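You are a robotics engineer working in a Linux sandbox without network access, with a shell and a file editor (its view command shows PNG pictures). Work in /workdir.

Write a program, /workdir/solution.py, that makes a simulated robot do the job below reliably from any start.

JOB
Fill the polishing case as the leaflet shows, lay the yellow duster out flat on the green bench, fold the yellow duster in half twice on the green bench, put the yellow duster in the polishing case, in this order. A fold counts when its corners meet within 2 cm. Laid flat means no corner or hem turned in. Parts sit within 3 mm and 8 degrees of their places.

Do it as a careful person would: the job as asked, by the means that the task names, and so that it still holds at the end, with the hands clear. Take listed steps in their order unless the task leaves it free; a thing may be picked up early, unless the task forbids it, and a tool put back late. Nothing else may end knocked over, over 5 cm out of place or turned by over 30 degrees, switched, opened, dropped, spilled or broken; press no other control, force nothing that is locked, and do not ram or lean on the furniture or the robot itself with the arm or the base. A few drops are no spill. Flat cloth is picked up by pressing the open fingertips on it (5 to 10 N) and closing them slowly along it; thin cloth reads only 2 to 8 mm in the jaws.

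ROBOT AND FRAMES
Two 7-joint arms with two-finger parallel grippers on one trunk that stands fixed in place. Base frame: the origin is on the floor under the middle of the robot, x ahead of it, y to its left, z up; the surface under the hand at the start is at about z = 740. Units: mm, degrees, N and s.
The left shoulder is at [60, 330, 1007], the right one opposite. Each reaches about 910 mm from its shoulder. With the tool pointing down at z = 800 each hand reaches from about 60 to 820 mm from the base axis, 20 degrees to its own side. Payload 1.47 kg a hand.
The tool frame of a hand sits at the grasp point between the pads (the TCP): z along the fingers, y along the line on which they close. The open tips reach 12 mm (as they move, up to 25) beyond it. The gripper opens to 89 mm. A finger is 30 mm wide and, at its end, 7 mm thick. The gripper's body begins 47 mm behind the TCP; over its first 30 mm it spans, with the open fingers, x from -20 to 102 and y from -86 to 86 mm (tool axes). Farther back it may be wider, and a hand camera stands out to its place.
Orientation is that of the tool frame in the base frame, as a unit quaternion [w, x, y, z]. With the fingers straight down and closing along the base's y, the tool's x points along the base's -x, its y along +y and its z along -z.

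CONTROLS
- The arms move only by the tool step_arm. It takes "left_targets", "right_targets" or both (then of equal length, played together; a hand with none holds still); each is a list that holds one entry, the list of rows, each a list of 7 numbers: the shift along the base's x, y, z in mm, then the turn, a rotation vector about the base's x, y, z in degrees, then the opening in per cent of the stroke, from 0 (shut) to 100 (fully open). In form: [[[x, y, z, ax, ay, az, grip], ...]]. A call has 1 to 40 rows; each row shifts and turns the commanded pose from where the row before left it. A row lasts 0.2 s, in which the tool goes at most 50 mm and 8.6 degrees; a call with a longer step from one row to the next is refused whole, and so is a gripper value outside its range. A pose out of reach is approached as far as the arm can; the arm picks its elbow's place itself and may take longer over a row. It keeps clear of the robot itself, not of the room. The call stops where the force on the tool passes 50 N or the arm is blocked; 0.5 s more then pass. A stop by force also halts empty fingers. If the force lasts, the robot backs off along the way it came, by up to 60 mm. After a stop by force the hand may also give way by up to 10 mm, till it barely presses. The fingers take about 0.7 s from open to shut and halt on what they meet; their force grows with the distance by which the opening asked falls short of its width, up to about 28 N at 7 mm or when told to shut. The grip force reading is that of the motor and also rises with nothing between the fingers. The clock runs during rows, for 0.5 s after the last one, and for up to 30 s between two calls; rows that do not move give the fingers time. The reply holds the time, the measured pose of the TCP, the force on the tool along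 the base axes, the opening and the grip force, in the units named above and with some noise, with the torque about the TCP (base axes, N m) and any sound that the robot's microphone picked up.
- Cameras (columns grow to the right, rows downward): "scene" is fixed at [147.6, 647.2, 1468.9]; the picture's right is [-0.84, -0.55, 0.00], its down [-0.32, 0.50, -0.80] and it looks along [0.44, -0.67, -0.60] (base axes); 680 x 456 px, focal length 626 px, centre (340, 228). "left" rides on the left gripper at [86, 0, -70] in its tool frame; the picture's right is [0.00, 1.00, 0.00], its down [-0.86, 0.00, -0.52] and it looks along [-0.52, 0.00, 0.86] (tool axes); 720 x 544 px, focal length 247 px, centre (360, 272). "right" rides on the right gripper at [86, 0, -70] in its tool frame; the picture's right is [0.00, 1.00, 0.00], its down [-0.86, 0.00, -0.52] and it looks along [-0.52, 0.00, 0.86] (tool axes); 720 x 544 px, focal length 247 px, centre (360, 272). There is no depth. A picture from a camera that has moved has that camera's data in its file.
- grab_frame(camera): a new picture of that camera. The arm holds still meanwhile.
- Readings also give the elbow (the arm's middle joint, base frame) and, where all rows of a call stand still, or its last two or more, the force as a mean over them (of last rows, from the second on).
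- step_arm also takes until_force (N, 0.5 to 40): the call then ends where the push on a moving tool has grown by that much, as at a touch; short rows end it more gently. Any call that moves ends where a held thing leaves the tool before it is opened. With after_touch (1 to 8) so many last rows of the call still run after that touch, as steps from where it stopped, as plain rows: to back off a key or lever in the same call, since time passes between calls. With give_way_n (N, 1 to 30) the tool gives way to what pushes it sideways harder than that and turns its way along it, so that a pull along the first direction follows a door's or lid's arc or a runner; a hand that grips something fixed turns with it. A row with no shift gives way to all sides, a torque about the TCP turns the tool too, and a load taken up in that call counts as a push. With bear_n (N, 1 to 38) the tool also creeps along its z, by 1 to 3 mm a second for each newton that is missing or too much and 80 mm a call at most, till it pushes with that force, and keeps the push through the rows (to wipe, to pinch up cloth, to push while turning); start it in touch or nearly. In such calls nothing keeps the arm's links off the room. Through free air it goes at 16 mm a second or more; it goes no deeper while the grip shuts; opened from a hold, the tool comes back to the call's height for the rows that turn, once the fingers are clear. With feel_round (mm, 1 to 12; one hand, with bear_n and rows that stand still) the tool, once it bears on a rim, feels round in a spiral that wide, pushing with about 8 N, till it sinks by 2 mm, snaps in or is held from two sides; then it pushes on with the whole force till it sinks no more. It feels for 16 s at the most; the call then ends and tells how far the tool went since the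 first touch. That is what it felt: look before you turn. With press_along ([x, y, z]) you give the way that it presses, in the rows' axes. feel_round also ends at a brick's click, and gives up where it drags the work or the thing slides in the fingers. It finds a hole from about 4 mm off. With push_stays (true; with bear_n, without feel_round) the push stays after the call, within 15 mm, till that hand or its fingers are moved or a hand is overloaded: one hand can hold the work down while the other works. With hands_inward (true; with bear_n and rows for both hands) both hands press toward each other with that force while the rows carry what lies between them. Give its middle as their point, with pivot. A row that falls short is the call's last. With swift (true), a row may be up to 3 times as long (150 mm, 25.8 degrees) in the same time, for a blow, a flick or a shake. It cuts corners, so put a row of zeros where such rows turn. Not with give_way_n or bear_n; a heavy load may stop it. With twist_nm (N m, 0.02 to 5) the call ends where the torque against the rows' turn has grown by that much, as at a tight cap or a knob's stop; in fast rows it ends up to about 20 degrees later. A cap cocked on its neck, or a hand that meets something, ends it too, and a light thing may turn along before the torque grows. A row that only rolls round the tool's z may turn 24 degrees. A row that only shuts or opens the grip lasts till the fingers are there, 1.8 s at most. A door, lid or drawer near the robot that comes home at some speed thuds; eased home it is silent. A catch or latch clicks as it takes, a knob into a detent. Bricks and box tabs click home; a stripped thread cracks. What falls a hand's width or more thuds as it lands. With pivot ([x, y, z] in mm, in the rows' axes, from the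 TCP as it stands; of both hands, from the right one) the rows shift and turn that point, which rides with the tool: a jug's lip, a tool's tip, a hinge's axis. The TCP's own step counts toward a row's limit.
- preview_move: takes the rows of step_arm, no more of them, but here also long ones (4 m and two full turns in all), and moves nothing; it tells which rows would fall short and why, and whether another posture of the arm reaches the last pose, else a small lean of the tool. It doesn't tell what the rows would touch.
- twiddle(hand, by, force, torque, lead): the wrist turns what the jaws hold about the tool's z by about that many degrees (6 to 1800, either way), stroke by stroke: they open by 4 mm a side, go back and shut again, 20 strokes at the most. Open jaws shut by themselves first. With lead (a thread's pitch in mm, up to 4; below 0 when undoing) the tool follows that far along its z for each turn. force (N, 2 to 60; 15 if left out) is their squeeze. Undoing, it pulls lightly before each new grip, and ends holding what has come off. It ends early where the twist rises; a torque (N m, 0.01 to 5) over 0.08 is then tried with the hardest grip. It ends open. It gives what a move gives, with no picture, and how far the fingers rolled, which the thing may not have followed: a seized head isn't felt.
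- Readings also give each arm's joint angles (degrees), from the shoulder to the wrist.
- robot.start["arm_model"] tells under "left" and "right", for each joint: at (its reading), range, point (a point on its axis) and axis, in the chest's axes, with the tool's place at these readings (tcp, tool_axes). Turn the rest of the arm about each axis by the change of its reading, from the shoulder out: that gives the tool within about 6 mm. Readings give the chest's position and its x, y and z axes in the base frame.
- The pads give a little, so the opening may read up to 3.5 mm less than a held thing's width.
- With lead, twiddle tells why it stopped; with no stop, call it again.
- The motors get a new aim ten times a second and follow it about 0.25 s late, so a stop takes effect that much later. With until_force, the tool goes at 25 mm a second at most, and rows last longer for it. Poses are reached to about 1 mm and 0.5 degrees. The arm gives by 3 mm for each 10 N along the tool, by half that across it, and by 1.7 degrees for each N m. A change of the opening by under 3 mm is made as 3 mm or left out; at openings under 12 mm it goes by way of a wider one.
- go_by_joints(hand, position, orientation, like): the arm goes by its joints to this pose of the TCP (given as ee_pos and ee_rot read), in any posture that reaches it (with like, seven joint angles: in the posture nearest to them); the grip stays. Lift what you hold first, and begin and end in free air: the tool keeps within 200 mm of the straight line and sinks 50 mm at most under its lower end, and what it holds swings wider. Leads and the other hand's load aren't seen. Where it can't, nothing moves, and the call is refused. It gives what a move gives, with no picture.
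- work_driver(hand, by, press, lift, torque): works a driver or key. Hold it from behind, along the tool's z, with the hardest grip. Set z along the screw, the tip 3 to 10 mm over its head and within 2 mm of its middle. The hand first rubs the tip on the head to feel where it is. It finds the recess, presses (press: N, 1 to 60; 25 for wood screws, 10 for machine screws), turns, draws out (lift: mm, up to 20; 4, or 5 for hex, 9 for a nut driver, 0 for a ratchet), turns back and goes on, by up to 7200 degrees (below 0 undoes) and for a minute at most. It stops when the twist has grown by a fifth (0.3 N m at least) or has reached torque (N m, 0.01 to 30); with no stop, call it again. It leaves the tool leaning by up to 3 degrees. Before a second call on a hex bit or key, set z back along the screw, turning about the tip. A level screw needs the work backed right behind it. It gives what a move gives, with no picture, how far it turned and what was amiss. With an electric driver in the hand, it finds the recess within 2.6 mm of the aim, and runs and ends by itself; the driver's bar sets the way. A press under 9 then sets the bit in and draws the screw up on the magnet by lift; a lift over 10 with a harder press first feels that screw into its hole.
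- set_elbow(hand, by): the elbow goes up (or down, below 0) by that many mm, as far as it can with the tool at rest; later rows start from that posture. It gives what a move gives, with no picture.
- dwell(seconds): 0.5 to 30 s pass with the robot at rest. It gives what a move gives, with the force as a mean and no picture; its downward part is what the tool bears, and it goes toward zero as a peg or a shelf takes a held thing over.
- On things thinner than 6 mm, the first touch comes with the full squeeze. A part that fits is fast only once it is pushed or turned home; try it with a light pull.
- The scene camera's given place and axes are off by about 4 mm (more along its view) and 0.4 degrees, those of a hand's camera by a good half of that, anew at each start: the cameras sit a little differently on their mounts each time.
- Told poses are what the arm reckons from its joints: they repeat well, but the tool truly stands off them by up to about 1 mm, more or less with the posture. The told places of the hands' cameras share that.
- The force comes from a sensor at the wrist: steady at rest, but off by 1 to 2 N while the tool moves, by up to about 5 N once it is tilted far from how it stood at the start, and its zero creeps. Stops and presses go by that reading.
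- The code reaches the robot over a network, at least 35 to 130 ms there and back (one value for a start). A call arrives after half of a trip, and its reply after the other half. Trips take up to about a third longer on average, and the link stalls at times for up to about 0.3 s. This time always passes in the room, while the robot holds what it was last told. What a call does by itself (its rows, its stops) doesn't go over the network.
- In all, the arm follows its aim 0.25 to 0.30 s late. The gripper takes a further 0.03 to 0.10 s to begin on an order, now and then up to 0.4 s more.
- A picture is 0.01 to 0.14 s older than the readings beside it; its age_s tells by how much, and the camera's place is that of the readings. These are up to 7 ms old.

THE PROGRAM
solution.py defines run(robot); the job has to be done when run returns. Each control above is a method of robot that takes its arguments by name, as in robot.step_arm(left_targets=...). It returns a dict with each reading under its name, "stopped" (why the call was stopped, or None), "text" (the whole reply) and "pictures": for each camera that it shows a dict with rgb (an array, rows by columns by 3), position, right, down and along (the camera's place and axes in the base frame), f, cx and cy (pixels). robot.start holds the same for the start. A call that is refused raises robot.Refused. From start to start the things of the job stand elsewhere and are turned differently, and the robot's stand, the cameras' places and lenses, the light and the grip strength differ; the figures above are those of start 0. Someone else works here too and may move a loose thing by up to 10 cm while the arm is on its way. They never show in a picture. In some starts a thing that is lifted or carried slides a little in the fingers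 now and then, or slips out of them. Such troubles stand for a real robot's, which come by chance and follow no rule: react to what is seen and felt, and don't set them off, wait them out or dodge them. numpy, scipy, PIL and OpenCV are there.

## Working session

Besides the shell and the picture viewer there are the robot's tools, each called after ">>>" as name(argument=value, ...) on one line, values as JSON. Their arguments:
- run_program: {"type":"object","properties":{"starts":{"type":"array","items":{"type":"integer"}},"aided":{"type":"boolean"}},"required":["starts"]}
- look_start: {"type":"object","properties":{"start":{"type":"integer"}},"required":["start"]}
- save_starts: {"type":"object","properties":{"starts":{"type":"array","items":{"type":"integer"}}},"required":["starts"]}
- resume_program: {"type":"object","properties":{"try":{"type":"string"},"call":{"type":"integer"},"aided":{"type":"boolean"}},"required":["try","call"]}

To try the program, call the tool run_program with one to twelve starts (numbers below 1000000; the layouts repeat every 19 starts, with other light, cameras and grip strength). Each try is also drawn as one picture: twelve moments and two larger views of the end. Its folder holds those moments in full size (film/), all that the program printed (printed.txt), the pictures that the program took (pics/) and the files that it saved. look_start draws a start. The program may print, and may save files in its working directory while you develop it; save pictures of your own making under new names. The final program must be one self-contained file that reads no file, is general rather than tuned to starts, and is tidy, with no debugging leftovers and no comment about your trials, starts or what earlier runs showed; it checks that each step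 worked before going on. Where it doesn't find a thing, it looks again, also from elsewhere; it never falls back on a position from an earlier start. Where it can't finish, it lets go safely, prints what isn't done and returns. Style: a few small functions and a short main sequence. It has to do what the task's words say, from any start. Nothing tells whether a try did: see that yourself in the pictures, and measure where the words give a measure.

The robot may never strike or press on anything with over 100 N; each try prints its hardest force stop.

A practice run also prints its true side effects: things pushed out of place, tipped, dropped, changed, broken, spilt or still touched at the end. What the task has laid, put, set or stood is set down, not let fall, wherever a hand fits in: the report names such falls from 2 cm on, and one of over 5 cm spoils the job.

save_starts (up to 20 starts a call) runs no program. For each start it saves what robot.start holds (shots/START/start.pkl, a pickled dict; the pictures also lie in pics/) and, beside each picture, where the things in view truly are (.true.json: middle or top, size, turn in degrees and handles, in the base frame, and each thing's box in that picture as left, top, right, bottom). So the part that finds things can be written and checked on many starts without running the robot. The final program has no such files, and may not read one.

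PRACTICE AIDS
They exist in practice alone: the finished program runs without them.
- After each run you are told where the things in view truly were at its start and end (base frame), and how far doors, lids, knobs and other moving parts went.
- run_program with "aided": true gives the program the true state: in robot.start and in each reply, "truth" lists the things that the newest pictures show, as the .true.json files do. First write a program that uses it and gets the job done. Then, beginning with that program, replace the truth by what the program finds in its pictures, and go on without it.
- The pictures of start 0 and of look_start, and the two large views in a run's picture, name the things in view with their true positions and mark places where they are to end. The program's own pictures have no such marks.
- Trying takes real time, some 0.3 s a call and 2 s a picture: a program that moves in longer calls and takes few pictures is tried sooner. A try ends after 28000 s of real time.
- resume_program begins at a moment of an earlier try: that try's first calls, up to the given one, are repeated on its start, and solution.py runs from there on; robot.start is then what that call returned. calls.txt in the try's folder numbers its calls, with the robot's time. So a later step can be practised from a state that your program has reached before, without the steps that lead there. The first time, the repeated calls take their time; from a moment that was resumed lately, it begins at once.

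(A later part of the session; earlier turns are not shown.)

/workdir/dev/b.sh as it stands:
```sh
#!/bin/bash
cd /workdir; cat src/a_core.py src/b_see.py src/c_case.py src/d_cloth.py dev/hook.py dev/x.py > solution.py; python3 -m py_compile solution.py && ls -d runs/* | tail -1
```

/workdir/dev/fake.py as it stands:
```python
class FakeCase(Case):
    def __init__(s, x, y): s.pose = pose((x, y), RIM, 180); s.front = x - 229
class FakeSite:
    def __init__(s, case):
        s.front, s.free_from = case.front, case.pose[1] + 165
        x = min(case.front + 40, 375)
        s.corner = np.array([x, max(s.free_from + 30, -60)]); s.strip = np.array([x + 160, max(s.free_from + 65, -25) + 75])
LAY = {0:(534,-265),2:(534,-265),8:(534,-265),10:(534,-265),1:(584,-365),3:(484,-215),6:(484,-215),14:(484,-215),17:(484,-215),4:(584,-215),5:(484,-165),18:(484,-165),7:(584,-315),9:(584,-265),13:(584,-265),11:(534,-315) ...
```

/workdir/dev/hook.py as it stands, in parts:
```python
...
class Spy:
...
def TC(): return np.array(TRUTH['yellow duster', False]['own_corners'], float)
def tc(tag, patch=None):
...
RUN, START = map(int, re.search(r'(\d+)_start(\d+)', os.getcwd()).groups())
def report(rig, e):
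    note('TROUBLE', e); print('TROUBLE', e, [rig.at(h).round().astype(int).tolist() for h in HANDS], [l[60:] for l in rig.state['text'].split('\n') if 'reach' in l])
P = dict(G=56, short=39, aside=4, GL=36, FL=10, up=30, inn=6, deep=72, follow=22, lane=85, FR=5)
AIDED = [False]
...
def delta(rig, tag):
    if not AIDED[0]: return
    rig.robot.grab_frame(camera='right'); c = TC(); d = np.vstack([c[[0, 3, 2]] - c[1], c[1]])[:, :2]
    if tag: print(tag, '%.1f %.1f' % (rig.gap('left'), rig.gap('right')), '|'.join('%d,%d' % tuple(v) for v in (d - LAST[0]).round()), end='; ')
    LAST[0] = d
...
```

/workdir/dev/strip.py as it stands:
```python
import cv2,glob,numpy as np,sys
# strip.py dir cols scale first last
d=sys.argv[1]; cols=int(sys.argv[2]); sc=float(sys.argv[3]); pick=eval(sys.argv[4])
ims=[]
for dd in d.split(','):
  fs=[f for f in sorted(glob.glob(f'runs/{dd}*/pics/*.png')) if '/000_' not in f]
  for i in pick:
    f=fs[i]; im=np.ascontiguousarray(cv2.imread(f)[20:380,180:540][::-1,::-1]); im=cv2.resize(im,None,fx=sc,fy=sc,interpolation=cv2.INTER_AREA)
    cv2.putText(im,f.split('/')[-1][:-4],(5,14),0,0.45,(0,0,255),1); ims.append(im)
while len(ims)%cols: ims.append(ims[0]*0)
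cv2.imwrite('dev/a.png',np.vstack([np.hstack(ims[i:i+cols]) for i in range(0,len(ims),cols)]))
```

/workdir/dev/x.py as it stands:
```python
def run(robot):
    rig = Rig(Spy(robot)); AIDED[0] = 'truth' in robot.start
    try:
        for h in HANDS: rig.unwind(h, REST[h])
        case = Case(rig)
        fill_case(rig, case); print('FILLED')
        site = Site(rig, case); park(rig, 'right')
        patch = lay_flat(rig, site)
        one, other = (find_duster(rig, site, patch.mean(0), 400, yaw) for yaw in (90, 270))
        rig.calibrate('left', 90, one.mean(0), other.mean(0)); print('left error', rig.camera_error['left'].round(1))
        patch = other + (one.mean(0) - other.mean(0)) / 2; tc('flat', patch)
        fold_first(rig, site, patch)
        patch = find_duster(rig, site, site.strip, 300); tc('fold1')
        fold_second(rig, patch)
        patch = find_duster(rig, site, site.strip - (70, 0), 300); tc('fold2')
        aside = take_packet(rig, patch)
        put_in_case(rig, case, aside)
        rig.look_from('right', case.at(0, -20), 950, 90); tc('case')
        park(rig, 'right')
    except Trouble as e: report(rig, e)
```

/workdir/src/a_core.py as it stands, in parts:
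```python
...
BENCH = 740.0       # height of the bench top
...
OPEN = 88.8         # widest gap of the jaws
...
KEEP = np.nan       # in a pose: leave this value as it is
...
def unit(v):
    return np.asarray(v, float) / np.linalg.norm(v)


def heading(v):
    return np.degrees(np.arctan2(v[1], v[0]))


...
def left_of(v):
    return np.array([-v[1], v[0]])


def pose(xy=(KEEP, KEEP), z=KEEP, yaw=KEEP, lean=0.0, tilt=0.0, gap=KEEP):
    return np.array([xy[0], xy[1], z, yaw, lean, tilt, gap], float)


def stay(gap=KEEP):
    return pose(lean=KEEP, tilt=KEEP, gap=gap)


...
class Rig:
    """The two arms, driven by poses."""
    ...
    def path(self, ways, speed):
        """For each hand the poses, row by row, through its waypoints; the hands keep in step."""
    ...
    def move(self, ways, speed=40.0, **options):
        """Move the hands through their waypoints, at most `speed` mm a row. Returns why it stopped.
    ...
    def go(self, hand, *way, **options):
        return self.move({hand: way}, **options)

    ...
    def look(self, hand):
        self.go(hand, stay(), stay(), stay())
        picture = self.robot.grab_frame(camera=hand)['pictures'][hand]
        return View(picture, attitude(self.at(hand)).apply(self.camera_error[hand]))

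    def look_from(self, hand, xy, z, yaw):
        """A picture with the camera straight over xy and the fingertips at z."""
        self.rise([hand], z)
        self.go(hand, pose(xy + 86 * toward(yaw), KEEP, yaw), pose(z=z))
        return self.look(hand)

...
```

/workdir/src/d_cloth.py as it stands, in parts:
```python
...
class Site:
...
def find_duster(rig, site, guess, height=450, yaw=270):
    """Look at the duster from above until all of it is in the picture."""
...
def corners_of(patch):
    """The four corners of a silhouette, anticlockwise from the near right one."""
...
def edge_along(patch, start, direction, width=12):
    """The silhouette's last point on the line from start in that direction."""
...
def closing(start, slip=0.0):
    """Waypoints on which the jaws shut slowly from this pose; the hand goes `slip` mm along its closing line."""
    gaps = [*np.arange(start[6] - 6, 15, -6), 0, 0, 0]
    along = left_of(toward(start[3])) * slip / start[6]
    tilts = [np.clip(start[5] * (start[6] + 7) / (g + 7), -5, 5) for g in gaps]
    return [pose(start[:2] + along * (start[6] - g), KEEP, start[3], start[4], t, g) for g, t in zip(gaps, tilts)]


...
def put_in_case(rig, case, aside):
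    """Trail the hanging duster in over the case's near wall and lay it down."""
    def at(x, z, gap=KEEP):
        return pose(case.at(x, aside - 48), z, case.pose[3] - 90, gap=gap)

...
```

View /workdir/dev/a.png

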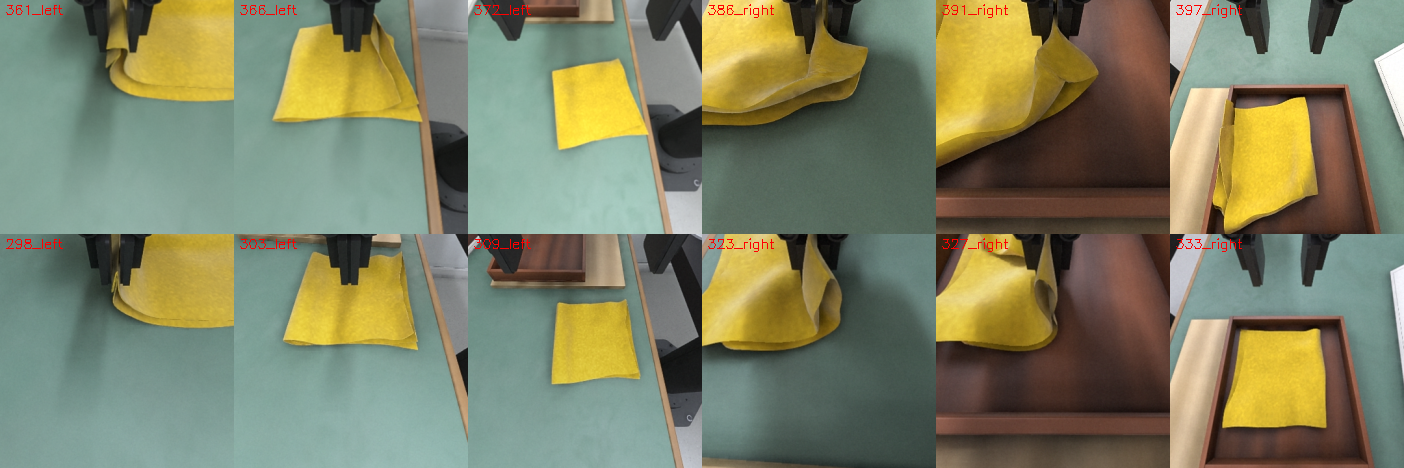

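```bash
cd /workdir; cat dev/fake.py > dev/x.py; cat >> dev/x.py <<'EOF'
def wipe(rig, patch, laneL=15, lane=86, leanR=17, tiltL=10, deep=66, G=84, path=((5, 0), (10, 12), (18, 24), (28, 34))):
    c = corners_of(patch)
    across = unit(c[1] - c[2]); way = -left_of(across)
    end, middle = (edge_along(patch, c[2] + across * l, -way, 15) for l in (laneL, lane))
    delta(rig, '')
    grip = pose(middle + way * (deep - G / 2), BENCH + 3, heading(-across), leanR, 2, G)
    rig.go('right', pose(grip, 860, *grip[3:]), grip, speed=30)
    rig.move({'right': [stay()] * 3}, bear_n=6, push_stays=True)
    GL = 70
    def pusher(d, up, lean=0): return pose(end + way * (d + GL / 2 + 0.5), BENCH - 5 + up + np.radians(tiltL) * (GL / 2 + 7), heading(across), lean, -tiltL, GL)
    rig.go('left', pose(pusher(-14, 0)[:2] - across * 30, 860, heading(across), gap=GL), pusher(-14, 40), pusher(-14, 6), speed=30)
    rig.go('left', pusher(-14, -6), until_force=2); z0 = rig.at('left')[2] - pusher(-14, 0)[2]
    rig.go('left', *[pusher(d, up + z0 + 0.7) for d, up in path], speed=5)
    rig.look('left'); delta(rig, 'wipe %.1f' % z0)
    d, up = path[-1]
    rig.go('left', pusher(d, up + z0, 24), speed=5)
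    rig.go('right', pose(grip, KEEP, KEEP, 0, 2), bear_n=5)
    rig.look('right')
    rig.go('right', *closing(pose(grip, 0, grip[3], 0, 2, G), G / 2), bear_n=5)
    held = rig.at('left')[:2]
    rig.go('left', pose(held - across * 50, 830, lean=24), pose(held - across * 200, 850, 270, 55, gap=OPEN), speed=25)
    delta(rig, 'clamp')
    held = rig.at('right')[:2]
    rig.go('right', pose(held + way * 10, 780), pose(held + way * 50, 850), pose(z=905), speed=12)
    rig.look('left'); print((TC() - rig.at('right')[:3]).round().astype(int).tolist())
    return (middle - c.mean(0)) @ across
VAR = [dict()]
def run(robot):
    rig = Rig(Spy(robot)); AIDED[0] = 'truth' in robot.start
    case = FakeCase(*LAY[START % 19]); site = FakeSite(case); v = VAR[RUN - 107]
    try:
        patch = find_duster(rig, site, site.strip - (70, 0), 300); tc(str(v))
        P['deep'] = 56
        put_in_case(rig, case, wipe(rig, patch, **v))
        rig.look_from('right', case.at(0, -10), 900, 90); tc('case')
    except Trouble as e: report(rig, e)
EOF
dev/b.sh
```

```text
runs/106_start35
```

>>> resume_program(try="084_start37", call=291, aided=true)

```text
start 37: the program ran to its end; ended at 506 s after 7 calls; force stops 0; side effects: lk duster is still touched; picture: runs/107_start37/film.png
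truly, at the start (base frame, mm): white compound bar middle [301.0, -63.0, 783.0], turned -104.0 degrees; red compound bar middle [336.0, -127.0, 783.0], turned 125.0 degrees; blue compound bar middle [324.0, -176.0, 783.0], turned -90.0 degrees; hard buffing wheel middle [276.0, -269.0, 758.0], turned -116.0 degrees; yellow duster middle [627.0, 425.0, 753.0], its own corners [[498.0, 382.0, 741.0], [710.0, 329.0, 741.0], [747.0, 481.0, 741.0], [553.0, 533.0, 741.0]], 40% lying open; green bench top [645.0, -92.0, 740.0], turned -90.0 degrees; polishing case top [484.0, -117.0, 758.0], turned -90.0 degrees; polishing case middle [484.0, -165.0, 779.0], turned -90.0 degrees; polishing board middle [442.0, -165.0, 746.0], turned -90.0 degrees; polishing leaflet middle [790.0, -144.0, 873.0], turned -76.0 degrees
truly, at the end (base frame, mm): white compound bar middle [410.0, -263.0, 805.0], turned -90.0 degrees; red compound bar middle [449.0, -263.0, 805.0], turned 90.0 degrees; blue compound bar middle [489.0, -263.0, 805.0], turned -91.0 degrees; hard buffing wheel middle [547.0, -262.0, 784.0], turned -111.0 degrees; yellow duster middle [375.0, 100.0, 744.0], its own corners [[290.0, 160.0, 741.0], [297.0, 150.0, 741.0], [294.0, 156.0, 745.0], [290.0, 158.0, 744.0]], 28% lying open; green bench top [645.0, -92.0, 740.0], turned -90.0 degrees; polishing case top [484.0, -117.0, 758.0], turned -90.0 degrees; polishing board middle [442.0, -165.0, 746.0], turned -90.0 degrees; polishing case middle [485.0, -165.0, 779.0], turned -90.0 degrees; polishing leaflet middle [790.0, -144.0, 873.0], turned -76.0 degrees
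{} spread 11 T1,T2,B2 - B1 [[-7, 9, 0], [-7, 7, 4], [-3, 5, 4]]
TROUBLE the left hand did not get there: out of reach [[420, 164, 765, 278, 1, -10, 70], [428, 95, 735, 97, 17, 1, 84]] ['w 9 (row 9: the arm would meet the other arm; short by 16.0 mm and 0.0 degrees)']
```

```bash
cd /workdir; python3 dev/strip.py 107 3 0.9 "[-8,-7,-6,-5,-4,-1]"
```

```text
Traceback (most recent call last):
  File "/workdir/dev/strip.py", line 8, in <module>
    f=fs[i]; im=np.ascontiguousarray(cv2.imread(f)[20:380,180:540][::-1,::-1]); im=cv2.resize(im,None,fx=sc,fy=sc,interpolation=cv2.INTER_AREA)
      ~~^^^
IndexError: list index out of range
```

View /workdir/dev/a.png

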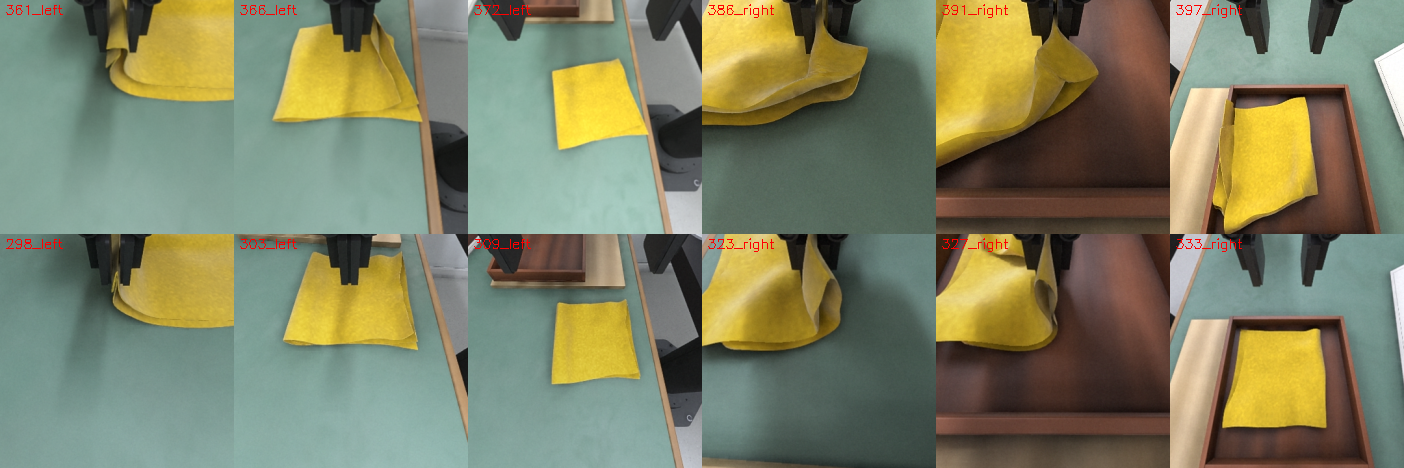

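```bash
cd /workdir; wc -l src/*.py dev/*.py; cat src/a_core.py src/b_see.py
```

```text
  230 src/a_core.py
   79 src/b_see.py
  234 src/c_case.py
  241 src/d_cloth.py
   43 src/hook_cloth.py
   51 dev/base.py
   59 dev/cl.py
   10 dev/data.py
   19 dev/e1.py
   21 dev/e10.py
   19 dev/e11.py
   22 dev/e12.py
   16 dev/e13.py
   11 dev/e14.py
   17 dev/e15.py
    9 dev/e16.py
   30 dev/e17.py
   20 dev/e18.py
   19 dev/e19.py
   20 dev/e2.py
   28 dev/e3.py
   10 dev/e4.py
   15 dev/e5.py
   17 dev/e6.py
   18 dev/e7.py
   11 dev/e8.py
   17 dev/e9.py
   24 dev/ex.py
    8 dev/fake.py
   37 dev/fold2_edge.py
   31 dev/fold2_mid.py
   61 dev/hook.py
   12 dev/m1.py
   31 dev/m2.py
   12 dev/m3.py
   14 dev/m4.py
   10 dev/mont.py
   12 dev/montage.py
   15 dev/rect.py
    9 dev/side.py
   11 dev/strip.py
   11 dev/truths.py
   44 dev/x.py
   15 dev/x_fold1.py
   20 dev/x_full.py
 1663 total
"""Fill the polishing case, lay the duster flat, fold it twice and put it in the case.

Lengths are in mm and angles in degrees, in the base frame. A hand's pose is that of the point
between its shut fingertips. At yaw 0 the hand's camera is on the robot's side; lean tips the hand
toward its camera, tilt turns it so that one finger stands lower than the other.
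"""
import itertools

import cv2
import numpy as np
from scipy import ndimage, optimize
from scipy.spatial.transform import Rotation

BENCH = 740.0       # height of the bench top
TIP = 24.0          # shut fingertips beyond the TCP
OPEN = 88.8         # widest gap of the jaws
HANDS = ('left', 'right')
SHOULDER = {'left': np.array([60.0, 330.0]), 'right': np.array([60.0, -330.0])}
KEEP = np.nan       # in a pose: leave this value as it is


class Trouble(Exception):
    """A step did not come out as it should."""


# ---------------------------------------------------------------- geometry

def unit(v):
    return np.asarray(v, float) / np.linalg.norm(v)


def heading(v):
    return np.degrees(np.arctan2(v[1], v[0]))


def toward(angle):
    return np.array([np.cos(np.radians(angle)), np.sin(np.radians(angle))])


def left_of(v):
    return np.array([-v[1], v[0]])


def pose(xy=(KEEP, KEEP), z=KEEP, yaw=KEEP, lean=0.0, tilt=0.0, gap=KEEP):
    return np.array([xy[0], xy[1], z, yaw, lean, tilt, gap], float)


def stay(gap=KEEP):
    return pose(lean=KEEP, tilt=KEEP, gap=gap)


def attitude(p):
    return Rotation.from_euler('ZXY', [p[3], p[5], 180 - p[4]], degrees=True)


def pose_of(point, turn, gap=KEEP):
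    yaw, tilt, lean = (turn * Rotation.from_euler('y', 180, degrees=True)).as_euler('ZXY', degrees=True)
    return pose(point, point[2], yaw, -lean, tilt, gap)


def place(points, p):
    """Points given in a pose's own axes (z down, y along the closing line), in the base frame."""
    return p[:3] + attitude(p).apply(np.array(points, float))


def offset(p, shift=(0, 0, 0), spin=0.0, gap=KEEP):
    """The pose shifted along its own axes and spun round its own z."""
    return pose_of(place(shift, p), attitude(p) * Rotation.from_euler('z', spin, degrees=True), gap)


def carried(p, before, after):
    """Where p gets to when it is fixed to something that goes from one pose to another."""
    turn = attitude(after) * attitude(before).inv()
    return pose_of(after[:3] + turn.apply(p[:3] - before[:3]), turn * attitude(p))


def tcp(p):
    return place([0, 0, -TIP], p)


def wrist_yaw(hand, xy, yaw):
    """The same yaw, counted so that the wrist never rolls through its end stop."""
    stop = heading(xy - SHOULDER[hand])
    return stop + (yaw - stop) % 360


# ---------------------------------------------------------------- robot

class View:
    """A picture with its camera's geometry."""

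    def __init__(self, picture, error=(0, 0, 0)):
        self.rgb = np.asarray(picture['rgb'], np.float32)
        self.axes = np.array([picture[k] for k in ('right', 'down', 'along')], float)
        self.origin = np.array(picture['position'], float) - error
        self.focal, self.centre = picture['f'], np.array([picture['cx'], picture['cy']]) - 0.5

    def pixels(self, points):
        local = (np.asarray(points, float) - self.origin) @ self.axes.T
        return local[..., :2] / np.maximum(local[..., 2:], 1) * self.focal + self.centre

    def on_level(self, pixels, z):
        """Where these pixels' rays meet the level z."""
        local = (np.asarray(pixels, float) - self.centre) / self.focal
        rays = local @ self.axes[:2] + self.axes[2]
        return self.origin[:2] + rays[..., :2] * (z - self.origin[2]) / np.minimum(rays[..., 2:], -1e-3)

    def sample(self, image, points, outside=0):
        """The image's values at a grid of points in space."""
        where = self.pixels(points).astype(np.float32)
        return cv2.remap(image, where[..., 0], where[..., 1], cv2.INTER_LINEAR, borderValue=[outside] * 3)


def grid(low, high, z, step=1.0):
    xs, ys = (np.arange(a, b, step) for a, b in zip(low, high))
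    return np.stack(np.meshgrid(xs, ys, [z], indexing='ij'), -1)[:, :, 0]


class Rig:
    """The two arms, driven by poses."""

    def __init__(self, robot):
        self.robot, self.state = robot, robot.start
        self.asked = {h: self.gap(h) for h in HANDS}
        self.camera_error = {h: np.zeros(3) for h in HANDS}      # in the tool's axes

    def gap(self, hand):
        return self.state[hand + '_finger_gap']

    def force(self, hand):
        return np.array(self.state[hand + '_force'])

    def at(self, hand):
        turn = Rotation.from_quat(np.roll(self.state[hand + '_ee_rot'], -1))
        p = pose_of(self.state[hand + '_ee_pos'] + turn.apply([0, 0, TIP]), turn, self.asked[hand])
        p[3] = wrist_yaw(hand, p[:2], p[3])
        return p

    def path(self, ways, speed):
        """For each hand the poses, row by row, through its waypoints; the hands keep in step."""
        path = {h: [self.at(h)] for h in ways}
        for goals in zip(*ways.values()):
            legs = {}
            for hand, goal in zip(ways, goals):
                start = path[hand][-1]
                goal = np.where(np.isnan(goal), start, goal)
                goal[3] = wrist_yaw(hand, goal[:2], goal[3])
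                legs[hand] = start, goal
            count = int(max(max(np.linalg.norm(b[:3] - a[:3]) / speed, np.linalg.norm(b[3:6] - a[3:6]) / 7.5)
                            for a, b in legs.values())) + 1
            for hand, (a, b) in legs.items():
                path[hand] += [np.append(a[:6] + (b - a)[:6] * (k + 1) / count, b[6]) for k in range(count)]
        return path

    def play(self, path, **options):
        rows = {h: [[*(tcp(b) - tcp(a)), *(attitude(b) * attitude(a).inv()).as_rotvec(degrees=True),
                     np.clip(100 * b[6] / OPEN, 0, 100)] for a, b in zip(p, p[1:])] for h, p in path.items()}
        for first in range(0, max(map(len, rows.values())), 40):
            part = {h + '_targets': [np.array(r[first:first + 40]).tolist()] for h, r in rows.items()}
            self.state = self.robot.step_arm(**part, **options)
            if self.state['stopped']:
                break
        self.asked.update({h: p[-1][6] for h, p in path.items()})
        return self.state['stopped']

    def move(self, ways, speed=40.0, **options):
        """Move the hands through their waypoints, at most `speed` mm a row. Returns why it stopped.

        A slow move goes on once more after a stop by a force that does not last.
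        """
        path = self.path(ways, speed)
        stopped = self.play(path, **options)
        if stopped and 'force' in stopped and speed <= 30 and not options:
            note('force stop', stopped)
            done = np.argmin(sum(np.linalg.norm((p[:-1] - self.at(h))[:, :6], axis=1) for h, p in path.items()))
            stopped = self.play(self.path({h: p[done + 1:] for h, p in path.items()}, speed))
        missed = [h for h, p in path.items() if np.linalg.norm(self.at(h)[:3] - p[-1][:3]) > 15]
        if missed and not options:
            raise Trouble(f'the {missed[0]} hand did not get there: {stopped or "out of reach"}')
        return stopped

    def go(self, hand, *way, **options):
        return self.move({hand: way}, **options)

    def press(self, hands, force):
        self.move({h: [stay()] * 3 for h in hands}, bear_n=force)

    def rise(self, hands, z):
        self.move({h: [pose(z=max(z, self.at(h)[2]), lean=KEEP, tilt=KEEP)] for h in hands})

    def unwind(self, hand, goal):
        """Go to a pose by the joints, into the plain elbow-up posture."""
        side = 1 if hand == 'right' else -1
        azimuth = heading(goal[:2] - SHOULDER[hand])
        like = [side * azimuth, 10, 0, 110, 0, 65, side * (180 - (goal[3] - azimuth) % 360)]
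        self.state = self.robot.go_by_joints(hand=hand, position=tcp(goal).tolist(), like=np.array(like).tolist(),
                                             orientation=np.roll(attitude(goal).as_quat(), 1).tolist())

    def look(self, hand):
        self.go(hand, stay(), stay(), stay())
        picture = self.robot.grab_frame(camera=hand)['pictures'][hand]
        return View(picture, attitude(self.at(hand)).apply(self.camera_error[hand]))

    def look_from(self, hand, xy, z, yaw):
        """A picture with the camera straight over xy and the fingertips at z."""
        self.rise([hand], z)
        self.go(hand, pose(xy + 86 * toward(yaw), KEEP, yaw), pose(z=z))
        return self.look(hand)

    def calibrate(self, hand, yaw, seen, seen_opposite, height_error=0.0):
        """Learn the camera's offset from one point's place as seen at this yaw and at the opposite one."""
        error = np.append((seen - seen_opposite) / 2, height_error)
        self.camera_error[hand] += attitude(pose(yaw=yaw)).inv().apply(error)

    def look_down(self, hand, xy, height, yaw):
        """A picture from that height over the bench, with xy in the part that the fingers leave free."""
        spot = xy + toward(yaw) * (86 - 0.22 * height)
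        reach = spot - SHOULDER[hand]
        spot = SHOULDER[hand] + unit(reach) * min(np.linalg.norm(reach), 560)
        self.go(hand, pose(spot, BENCH + height - 70 - TIP, yaw, gap=OPEN))
        return self.look(hand)


REST = {'left': pose((420, 400), 1000, 270, gap=OPEN), 'right': pose((420, -300), 1000, 90, gap=OPEN)}


def park(rig, hand):
    rig.rise([hand], 900)
    rig.go(hand, REST[hand])


# ---------------------------------------------------------------- seeing

def tint(view, name):
    """A picture that runs from 0 to 1 as the view takes on that colour."""
    r, g, b = np.moveaxis(np.log(cv2.GaussianBlur(view.rgb, (0, 0), 0.7) + 4), -1, 0)
    score = {'red': (r - g - 0.45) / 0.3,
             'blue': (b - g - 0.05) / 0.3,
             'white': (b - 4.5 - 1.5 * np.maximum(r - b - 0.1, 0) - 2 * np.maximum(g - r, 0)) / 0.8,
             'brown': (r - g - 0.12) / 0.15,
             'green': (g - r) / 0.12}[name]
    return np.clip(score, 0, 1)


def box(x, y, size, middle=(0, 0)):
    """Distance outside a rectangle; below 0 within it."""
    return np.maximum(np.abs(x - middle[0]) - size[0] / 2, np.abs(y - middle[1]) - size[1] / 2)


def ring(inner, outer):
    return lambda x, y: np.abs(np.hypot(x, y) - (inner + outer) / 2) - (outer - inner) / 2


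def match(view, marks, reach, points, yaws):
    """Where on a level grid the marks, a shape for each colour, stand out most: (contrast, pose)."""
    step = points[1, 0, 0] - points[0, 0, 0]
    pictures = {colour: view.sample(tint(view, colour), points) for colour in marks}
    span = step * np.arange(-(reach // step), reach // step + 1)
    x, y = np.meshgrid(span, span, indexing='ij')
    found = []
    for yaw in yaws:
        (c, s), contrast = toward(yaw), 1.0
        for colour, shape in marks.items():
            distance = shape(-c * x - s * y, c * y - s * x)
            body, border = distance < 0, (distance > 0) & (distance < 3 + 2 * step)
            contrast = np.minimum(contrast, cv2.filter2D(pictures[colour], -1, body / body.sum() - border / border.sum()))
        best = np.unravel_index(contrast.argmax(), contrast.shape)
        found.append((contrast[best], pose(points[best], points[best][2], yaw)))
    return max(found, key=lambda f: f[0])


def loop(*corners):
    """A closed outline as points 3 mm apart."""
    ends = zip(corners, corners[1:] + corners[:1])
    sides = [np.linspace(a, b, int(np.linalg.norm(np.subtract(b, a)) / 3), endpoint=False) for a, b in ends]
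    return np.vstack(sides + [corners[:1]])


def rectangle(size, middle=(0, 0), z=0):
    return loop(*[(middle[0] + i * size[0] / 2, middle[1] + j * size[1] / 2, z)
                  for i, j in ((1, 1), (-1, 1), (-1, -1), (1, -1))])


def circle(radius):
    return np.insert(radius * toward(np.linspace(0, 360, 49)).T, 2, 0, axis=1)


def fit(views, outlines, start, spans):
    """The pose, within about spans of start, that lays the outlines on the views' edges: (their strength, pose)."""
    pieces = np.vstack([np.stack([o[:-1], o[1:]], 1) for o in outlines]).reshape(-1, 3)
    slopes = [np.gradient(cv2.GaussianBlur(np.sqrt(v.rgb), (0, 0), 1.0), axis=(1, 0)) for v in views]
    moves = np.eye(len(spans), 7)[np.nonzero(spans)] * np.pad(spans, (0, 7 - len(spans)))

    def misfit(amounts):
        points, total = place(pieces, start + amounts @ moves), 0.0
        for view, slope in zip(views, slopes):
            ends = view.pixels(points).reshape(-1, 2, 2)
            run, middle = ends[:, 1] - ends[:, 0], ends.mean(1)[None].astype(np.float32)
            run /= np.linalg.norm(run, axis=1, keepdims=True) + 1e-9
            gx, gy = (cv2.remap(g, middle, None, cv2.INTER_LINEAR)[0] for g in slope)
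            total -= np.sqrt(np.linalg.norm(gx * run[:, 1:] - gy * run[:, :1], axis=1) + 0.05).mean()
        return total

    trials = np.random.default_rng(0).triangular(-1, 0, 1, (2000, len(moves)))
    simplex = np.eye(len(moves) + 1, len(moves), -1) / 6
    fits = [optimize.minimize(misfit, t, method='Nelder-Mead', options=dict(initial_simplex=t + simplex, xatol=0.005))
            for t in sorted(trials, key=misfit)[:12]]
    best = min(fits, key=lambda f: f.fun)
    return -best.fun / len(views), start + best.x @ moves
```

```bash
cd /workdir; cat src/c_case.py
```

```text
# ---------------------------------------------------------------- the case and its parts

RIM, INLAY = 784.0, 774.0       # heights of the case's rim and of the inlay on which the parts stand
PLACES = {'blue': (4.5, 98), 'red': (-36, 98), 'white': (-76.5, 98), 'wheel': (62, 98)}
CASE = [rectangle((208, 300)), rectangle((196, 90), (0, 99)), rectangle((196, 192), (0, -48)),
        *[rectangle((32, 40), PLACES[name], -3) for name in ('blue', 'red', 'white')]]
UPRIGHT, WHEEL = (22, 30, 62), (54, 54, 20)
BAR_SIZES = [UPRIGHT, (62, 30, 22), (62, 22, 30)]
OVER = 880.0                    # fingertips at this height carry a part clear over the others


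class Case:
    """The case's pose (x away from the robot, y to the right) and the x of the bench's front edge."""

    def __init__(self, rig):
        self.find(rig)
        spot = self.at(*PLACES['red'])
        one, other = (fit([rig.look_from('right', spot, OVER, yaw)], CASE, self.pose, (12, 12, 10, 2))[1] for yaw in (270, 90))
        rig.calibrate('right', 270, one[:2], other[:2], (one[2] + other[2]) / 2 - RIM)
        self.pose = pose((one[:2] + other[:2]) / 2, RIM, other[3])
        note('calibrated', one, other, rig.camera_error['right'])

    def at(self, x, y):
        return place((x, y, 0), self.pose)[:2]

    def find(self, rig):
        def wood(x, y):
            return np.maximum(box(x, y, (208, 300)), -box(x, y, (196, 90), (0, 99)))

        for xy in (560, -270), (640, -350), (480, -100), (560, -500):
            view = rig.look_from('right', xy, 1120, 180)
            contrast, self.pose = match(view, {'brown': wood}, 200, grid((200, -750), (850, 200), RIM, 3), range(140, 221, 2))
            lane = grid(self.pose[:2] + (-400, 170), self.pose[:2] + (-100, 380), BENCH)
            beyond = np.median(view.sample(tint(view, 'green'), lane), axis=1) < 0.4
            note('case', contrast, self.pose)
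            if contrast > 0.4 and beyond.any():
                self.front = lane[beyond][:, 0, 0].max()
                return
        raise Trouble('the case is not to be seen')

    def measure(self, view):
        """Take the case's pose anew from a close picture. False if the case is not about where it was."""
        strength, found = fit([view], CASE, self.pose, (8, 8, 3, 2))
        note('measure', strength, found, found - self.pose)
        if strength > 0.55:
            self.pose = pose(found, RIM, found[3])
        return strength > 0.55


class Part:
    """A bar or the wheel; its pose is that of its top face's middle."""

    def __init__(self, name, size, where):
        self.name, self.size, self.pose = name, size, where
        self.upright = size in (UPRIGHT, WHEEL)

    def top(self):
        if self.name == 'wheel':
            return [circle(27), circle(13.5)]
        return [rectangle(np.subtract(self.size[:2], 0.4))]

    def seat(self, case):
        return pose(case.at(*PLACES[self.name]), INLAY + self.size[2], case.pose[3])

    def seated(self, case):
        off = self.pose - self.seat(case)
        return self.upright and np.linalg.norm(off[:2]) < 3.5 and abs(off[2]) < 7


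def sight(view, name, low, high, step):
    """The likeliest place of a part within a box: (contrast, part)."""
    found = []
    for size, base in itertools.product([WHEEL] if name == 'wheel' else BAR_SIZES, (BENCH, BENCH + 12, INLAY)):
        if name == 'wheel':
            marks, yaws = {'white': ring(13.5, 27), 'brown': ring(6.5, 13.5)}, [180]
        else:
            marks, yaws = {name: lambda x, y: box(x, y, size)}, range(90, 270, 10)
        contrast, where = match(view, marks, 44, grid(low, high, base + size[2], step), yaws)
        found.append((contrast, Part(name, size, where)))
    return max(found, key=lambda f: f[0])


def inspect(rig, name, xy):
    """Measure a part from straight above; None if it is not near xy."""
    for _ in range(3):
        view = rig.look_from('right', xy, OVER, 90)
        contrast, part = sight(view, name, xy - 60, xy + 60, 1)
        off, xy = np.linalg.norm(part.pose[:2] - xy), part.pose[:2]
        note('inspect', name, contrast, off, part.size)
        if contrast < 0.4:
            break
        if off < 9 and name == 'wheel':
            views = [view, rig.look_from('right', xy - (0, 80), OVER, 90)]
            _, top = fit(views, part.top(), part.pose, (5, 5, 16, 0, 28, 28))
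            slant = (place((0, 0, 10), top) - top[:3])[:2]
            part.upright = np.linalg.norm(slant) < 1.2
            part.pose = pose(top[:2] + slant * (not part.upright), top[2], heading(slant))
            return part
        if off < 9 and contrast > 0.6:
            _, part.pose = fit([view], part.top(), part.pose, (3, 3, 16, 8))
            return part
    return None


def survey(rig, case, names):
    """Look over the bench, from one place after another, until all these parts are found."""
    parts, y = {}, case.pose[1]
    for camera in (20, -230), (20, 20), (230, -200), (230, 60), (20, -420), (20, 220):
        view = rig.look_from('right', (case.front + camera[0], y + camera[1]), 1040, 90)
        low, high = (case.front + 8, y + camera[1] - 110), (min(case.pose[0] + 98, case.front + camera[0] + 150), y + camera[1] + 230)
        for name in [n for n in names if n not in parts]:
            contrast, part = sight(view, name, low, high, 2)
            note('survey', name, contrast, part.pose)
            part = contrast > 0.3 and inspect(rig, name, part.pose[:2])
            if part:
                parts[name] = part
        if len(parts) == len(names):
            return parts
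    raise Trouble(f'not to be seen: {", ".join(n for n in names if n not in parts)}')


def best_grip(part, others, case):
    """The grip with room round the fingers: the hand's pose, and whether the part can go in when held so."""
    around = np.vstack([place(np.vstack(CASE), case.pose)] + [place(p.top()[0], p.pose) for p in others if p is not part])
    grips = []
    for spin in range(0, 360, 180 if not part.upright else 15 if part.name == 'wheel' else 90):
        width = part.size[1 if spin % 180 == 0 else 0]
        hold = offset(part.pose, (0, 0, min(26, 0.65 * part.size[2])), spin, width + 12)
        x, y, z = attitude(hold).inv().apply(around - hold[:3]).T
        room = np.max([np.abs(x) - 15, np.abs(y) - hold[6] / 2 - 7 + 0.35 * z, z], axis=0).min()
        roll = abs((hold[3] - heading(hold[:2] - SHOULDER['right'])) % 360 - 180)
        ready = part.upright and width == part.size[1]
        if roll < 155:
            grips.append((min(room, 8) + 7 * ready - roll / 100, hold, ready))
    return max(grips, key=lambda g: g[0])[1:]


def take(rig, hold):
    """Come in along the fingers, grip and lift. Returns the hand's pose at the grip."""
    near = offset(hold, (0, 0, -34), gap=hold[6])
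    rig.go('right', pose(near, OVER, near[3], gap=hold[6]), near, stay())
    if rig.go('right', hold, until_force=8):
        note('touched', rig.at('right') - hold)
        rig.go('right', offset(rig.at('right'), (0, 0, -2)))
    rig.go('right', stay(0), stay(), stay())
    gripped = rig.at('right')
    note('shut', rig.gap('right'))
    if abs(rig.gap('right') - (hold[6] - 12)) > 7:
        release(rig)
        raise Trouble('the fingers did not shut on the part')
    rig.rise(['right'], OVER)
    if rig.gap('right') < 10:
        raise Trouble('the part has slipped')
    return gripped


def release(rig):
    rig.go('right', stay(rig.gap('right') + 12), stay())
    rig.rise(['right'], OVER)


def set_down(rig, spot, lean=0.0):
    """Lower what the hand holds till it touches the bench, and let go."""
    rig.rise(['right'], OVER)
    rig.go('right', pose(spot, OVER, 180, lean), pose(z=BENCH + 70, lean=lean), stay(), stay())
    rig.go('right', pose(z=BENCH + 3, lean=lean), until_force=4)
    note('set down', rig.at('right'))
    release(rig)


def stand_up(rig, spot, width):
    """Take the bar that lies at this spot slantwise by its near end, and swing it upright."""
    take(rig, pose(spot - (12, 0), BENCH + 14, 180, -50, gap=width + 12))
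    set_down(rig, spot, 40)


def insert(rig, case, part, gripped):
    """Bring the held part over its place and push it home."""
    for _ in range(3):
        home = carried(gripped, part.pose, part.seat(case))
        rig.go('right', pose(home, OVER, *home[3:]))
        if case.measure(rig.look('right')):
            break
        case.find(rig)
    t = TRUTH.get((NAMES[part.name], False))
    note('held', t and (np.array(t['centre']) - place((0, 0, part.size[2] / 2), carried(part.pose, gripped, rig.at('right'))), t['tilt']))
    home = carried(gripped, part.pose, part.seat(case))
    rig.go('right', pose(home, home[2] + (44 if part.name == 'wheel' else 28), *home[3:]), stay(), stay())
    rig.go('right', pose(home, home[2] - 9, *home[3:]), until_force=10)
    note('down', rig.at('right')[:3] - home[:3])
    if rig.at('right')[2] > home[2] + 6:
        rig.go('right', stay(), stay(), bear_n=12, feel_round=4)
        note('felt', rig.at('right')[:3] - home[:3])
    if rig.at('right')[2] > home[2] + 6 or rig.gap('right') < 10:
        raise Trouble('the part does not go in')
    release(rig)


def fit_part(rig, case, parts, name):
    """Bring one part to its place; after each go, look where it is."""
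    clearing = np.array([case.front + 130, case.pose[1] - 290])
    for _ in range(8):
        part = parts[name] = inspect(rig, name, parts[name].pose[:2]) or survey(rig, case, [name])[name]
        note(name, part.size, part.pose, part.pose[:3] - truth(name))
        if part.seated(case):
            return
        hold, ready = best_grip(part, parts.values(), case)
        note('grip', ready, hold)
        part.pose[3] = hold[3]
        try:
            gripped = take(rig, hold)
            if ready:
                insert(rig, case, part, gripped)
                part.pose = part.seat(case)
            else:
                part.pose[:2] = clearing
                set_down(rig, clearing)
                if part.size not in (UPRIGHT, WHEEL):
                    stand_up(rig, clearing, part.size[1])
        except Trouble as e:
            report(rig, e)
            if rig.asked['right'] == 0 and rig.gap('right') > 10:
                part.pose[:2] = clearing
                set_down(rig, clearing)
            rig.rise(['right'], 940)
            rig.unwind('right', REST['right'])
    raise Trouble(f'the {name} part is not in its place')


def fill_case(rig, case):
    parts = survey(rig, case, PLACES)
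    for name in PLACES:
        fit_part(rig, case, parts, name)
```

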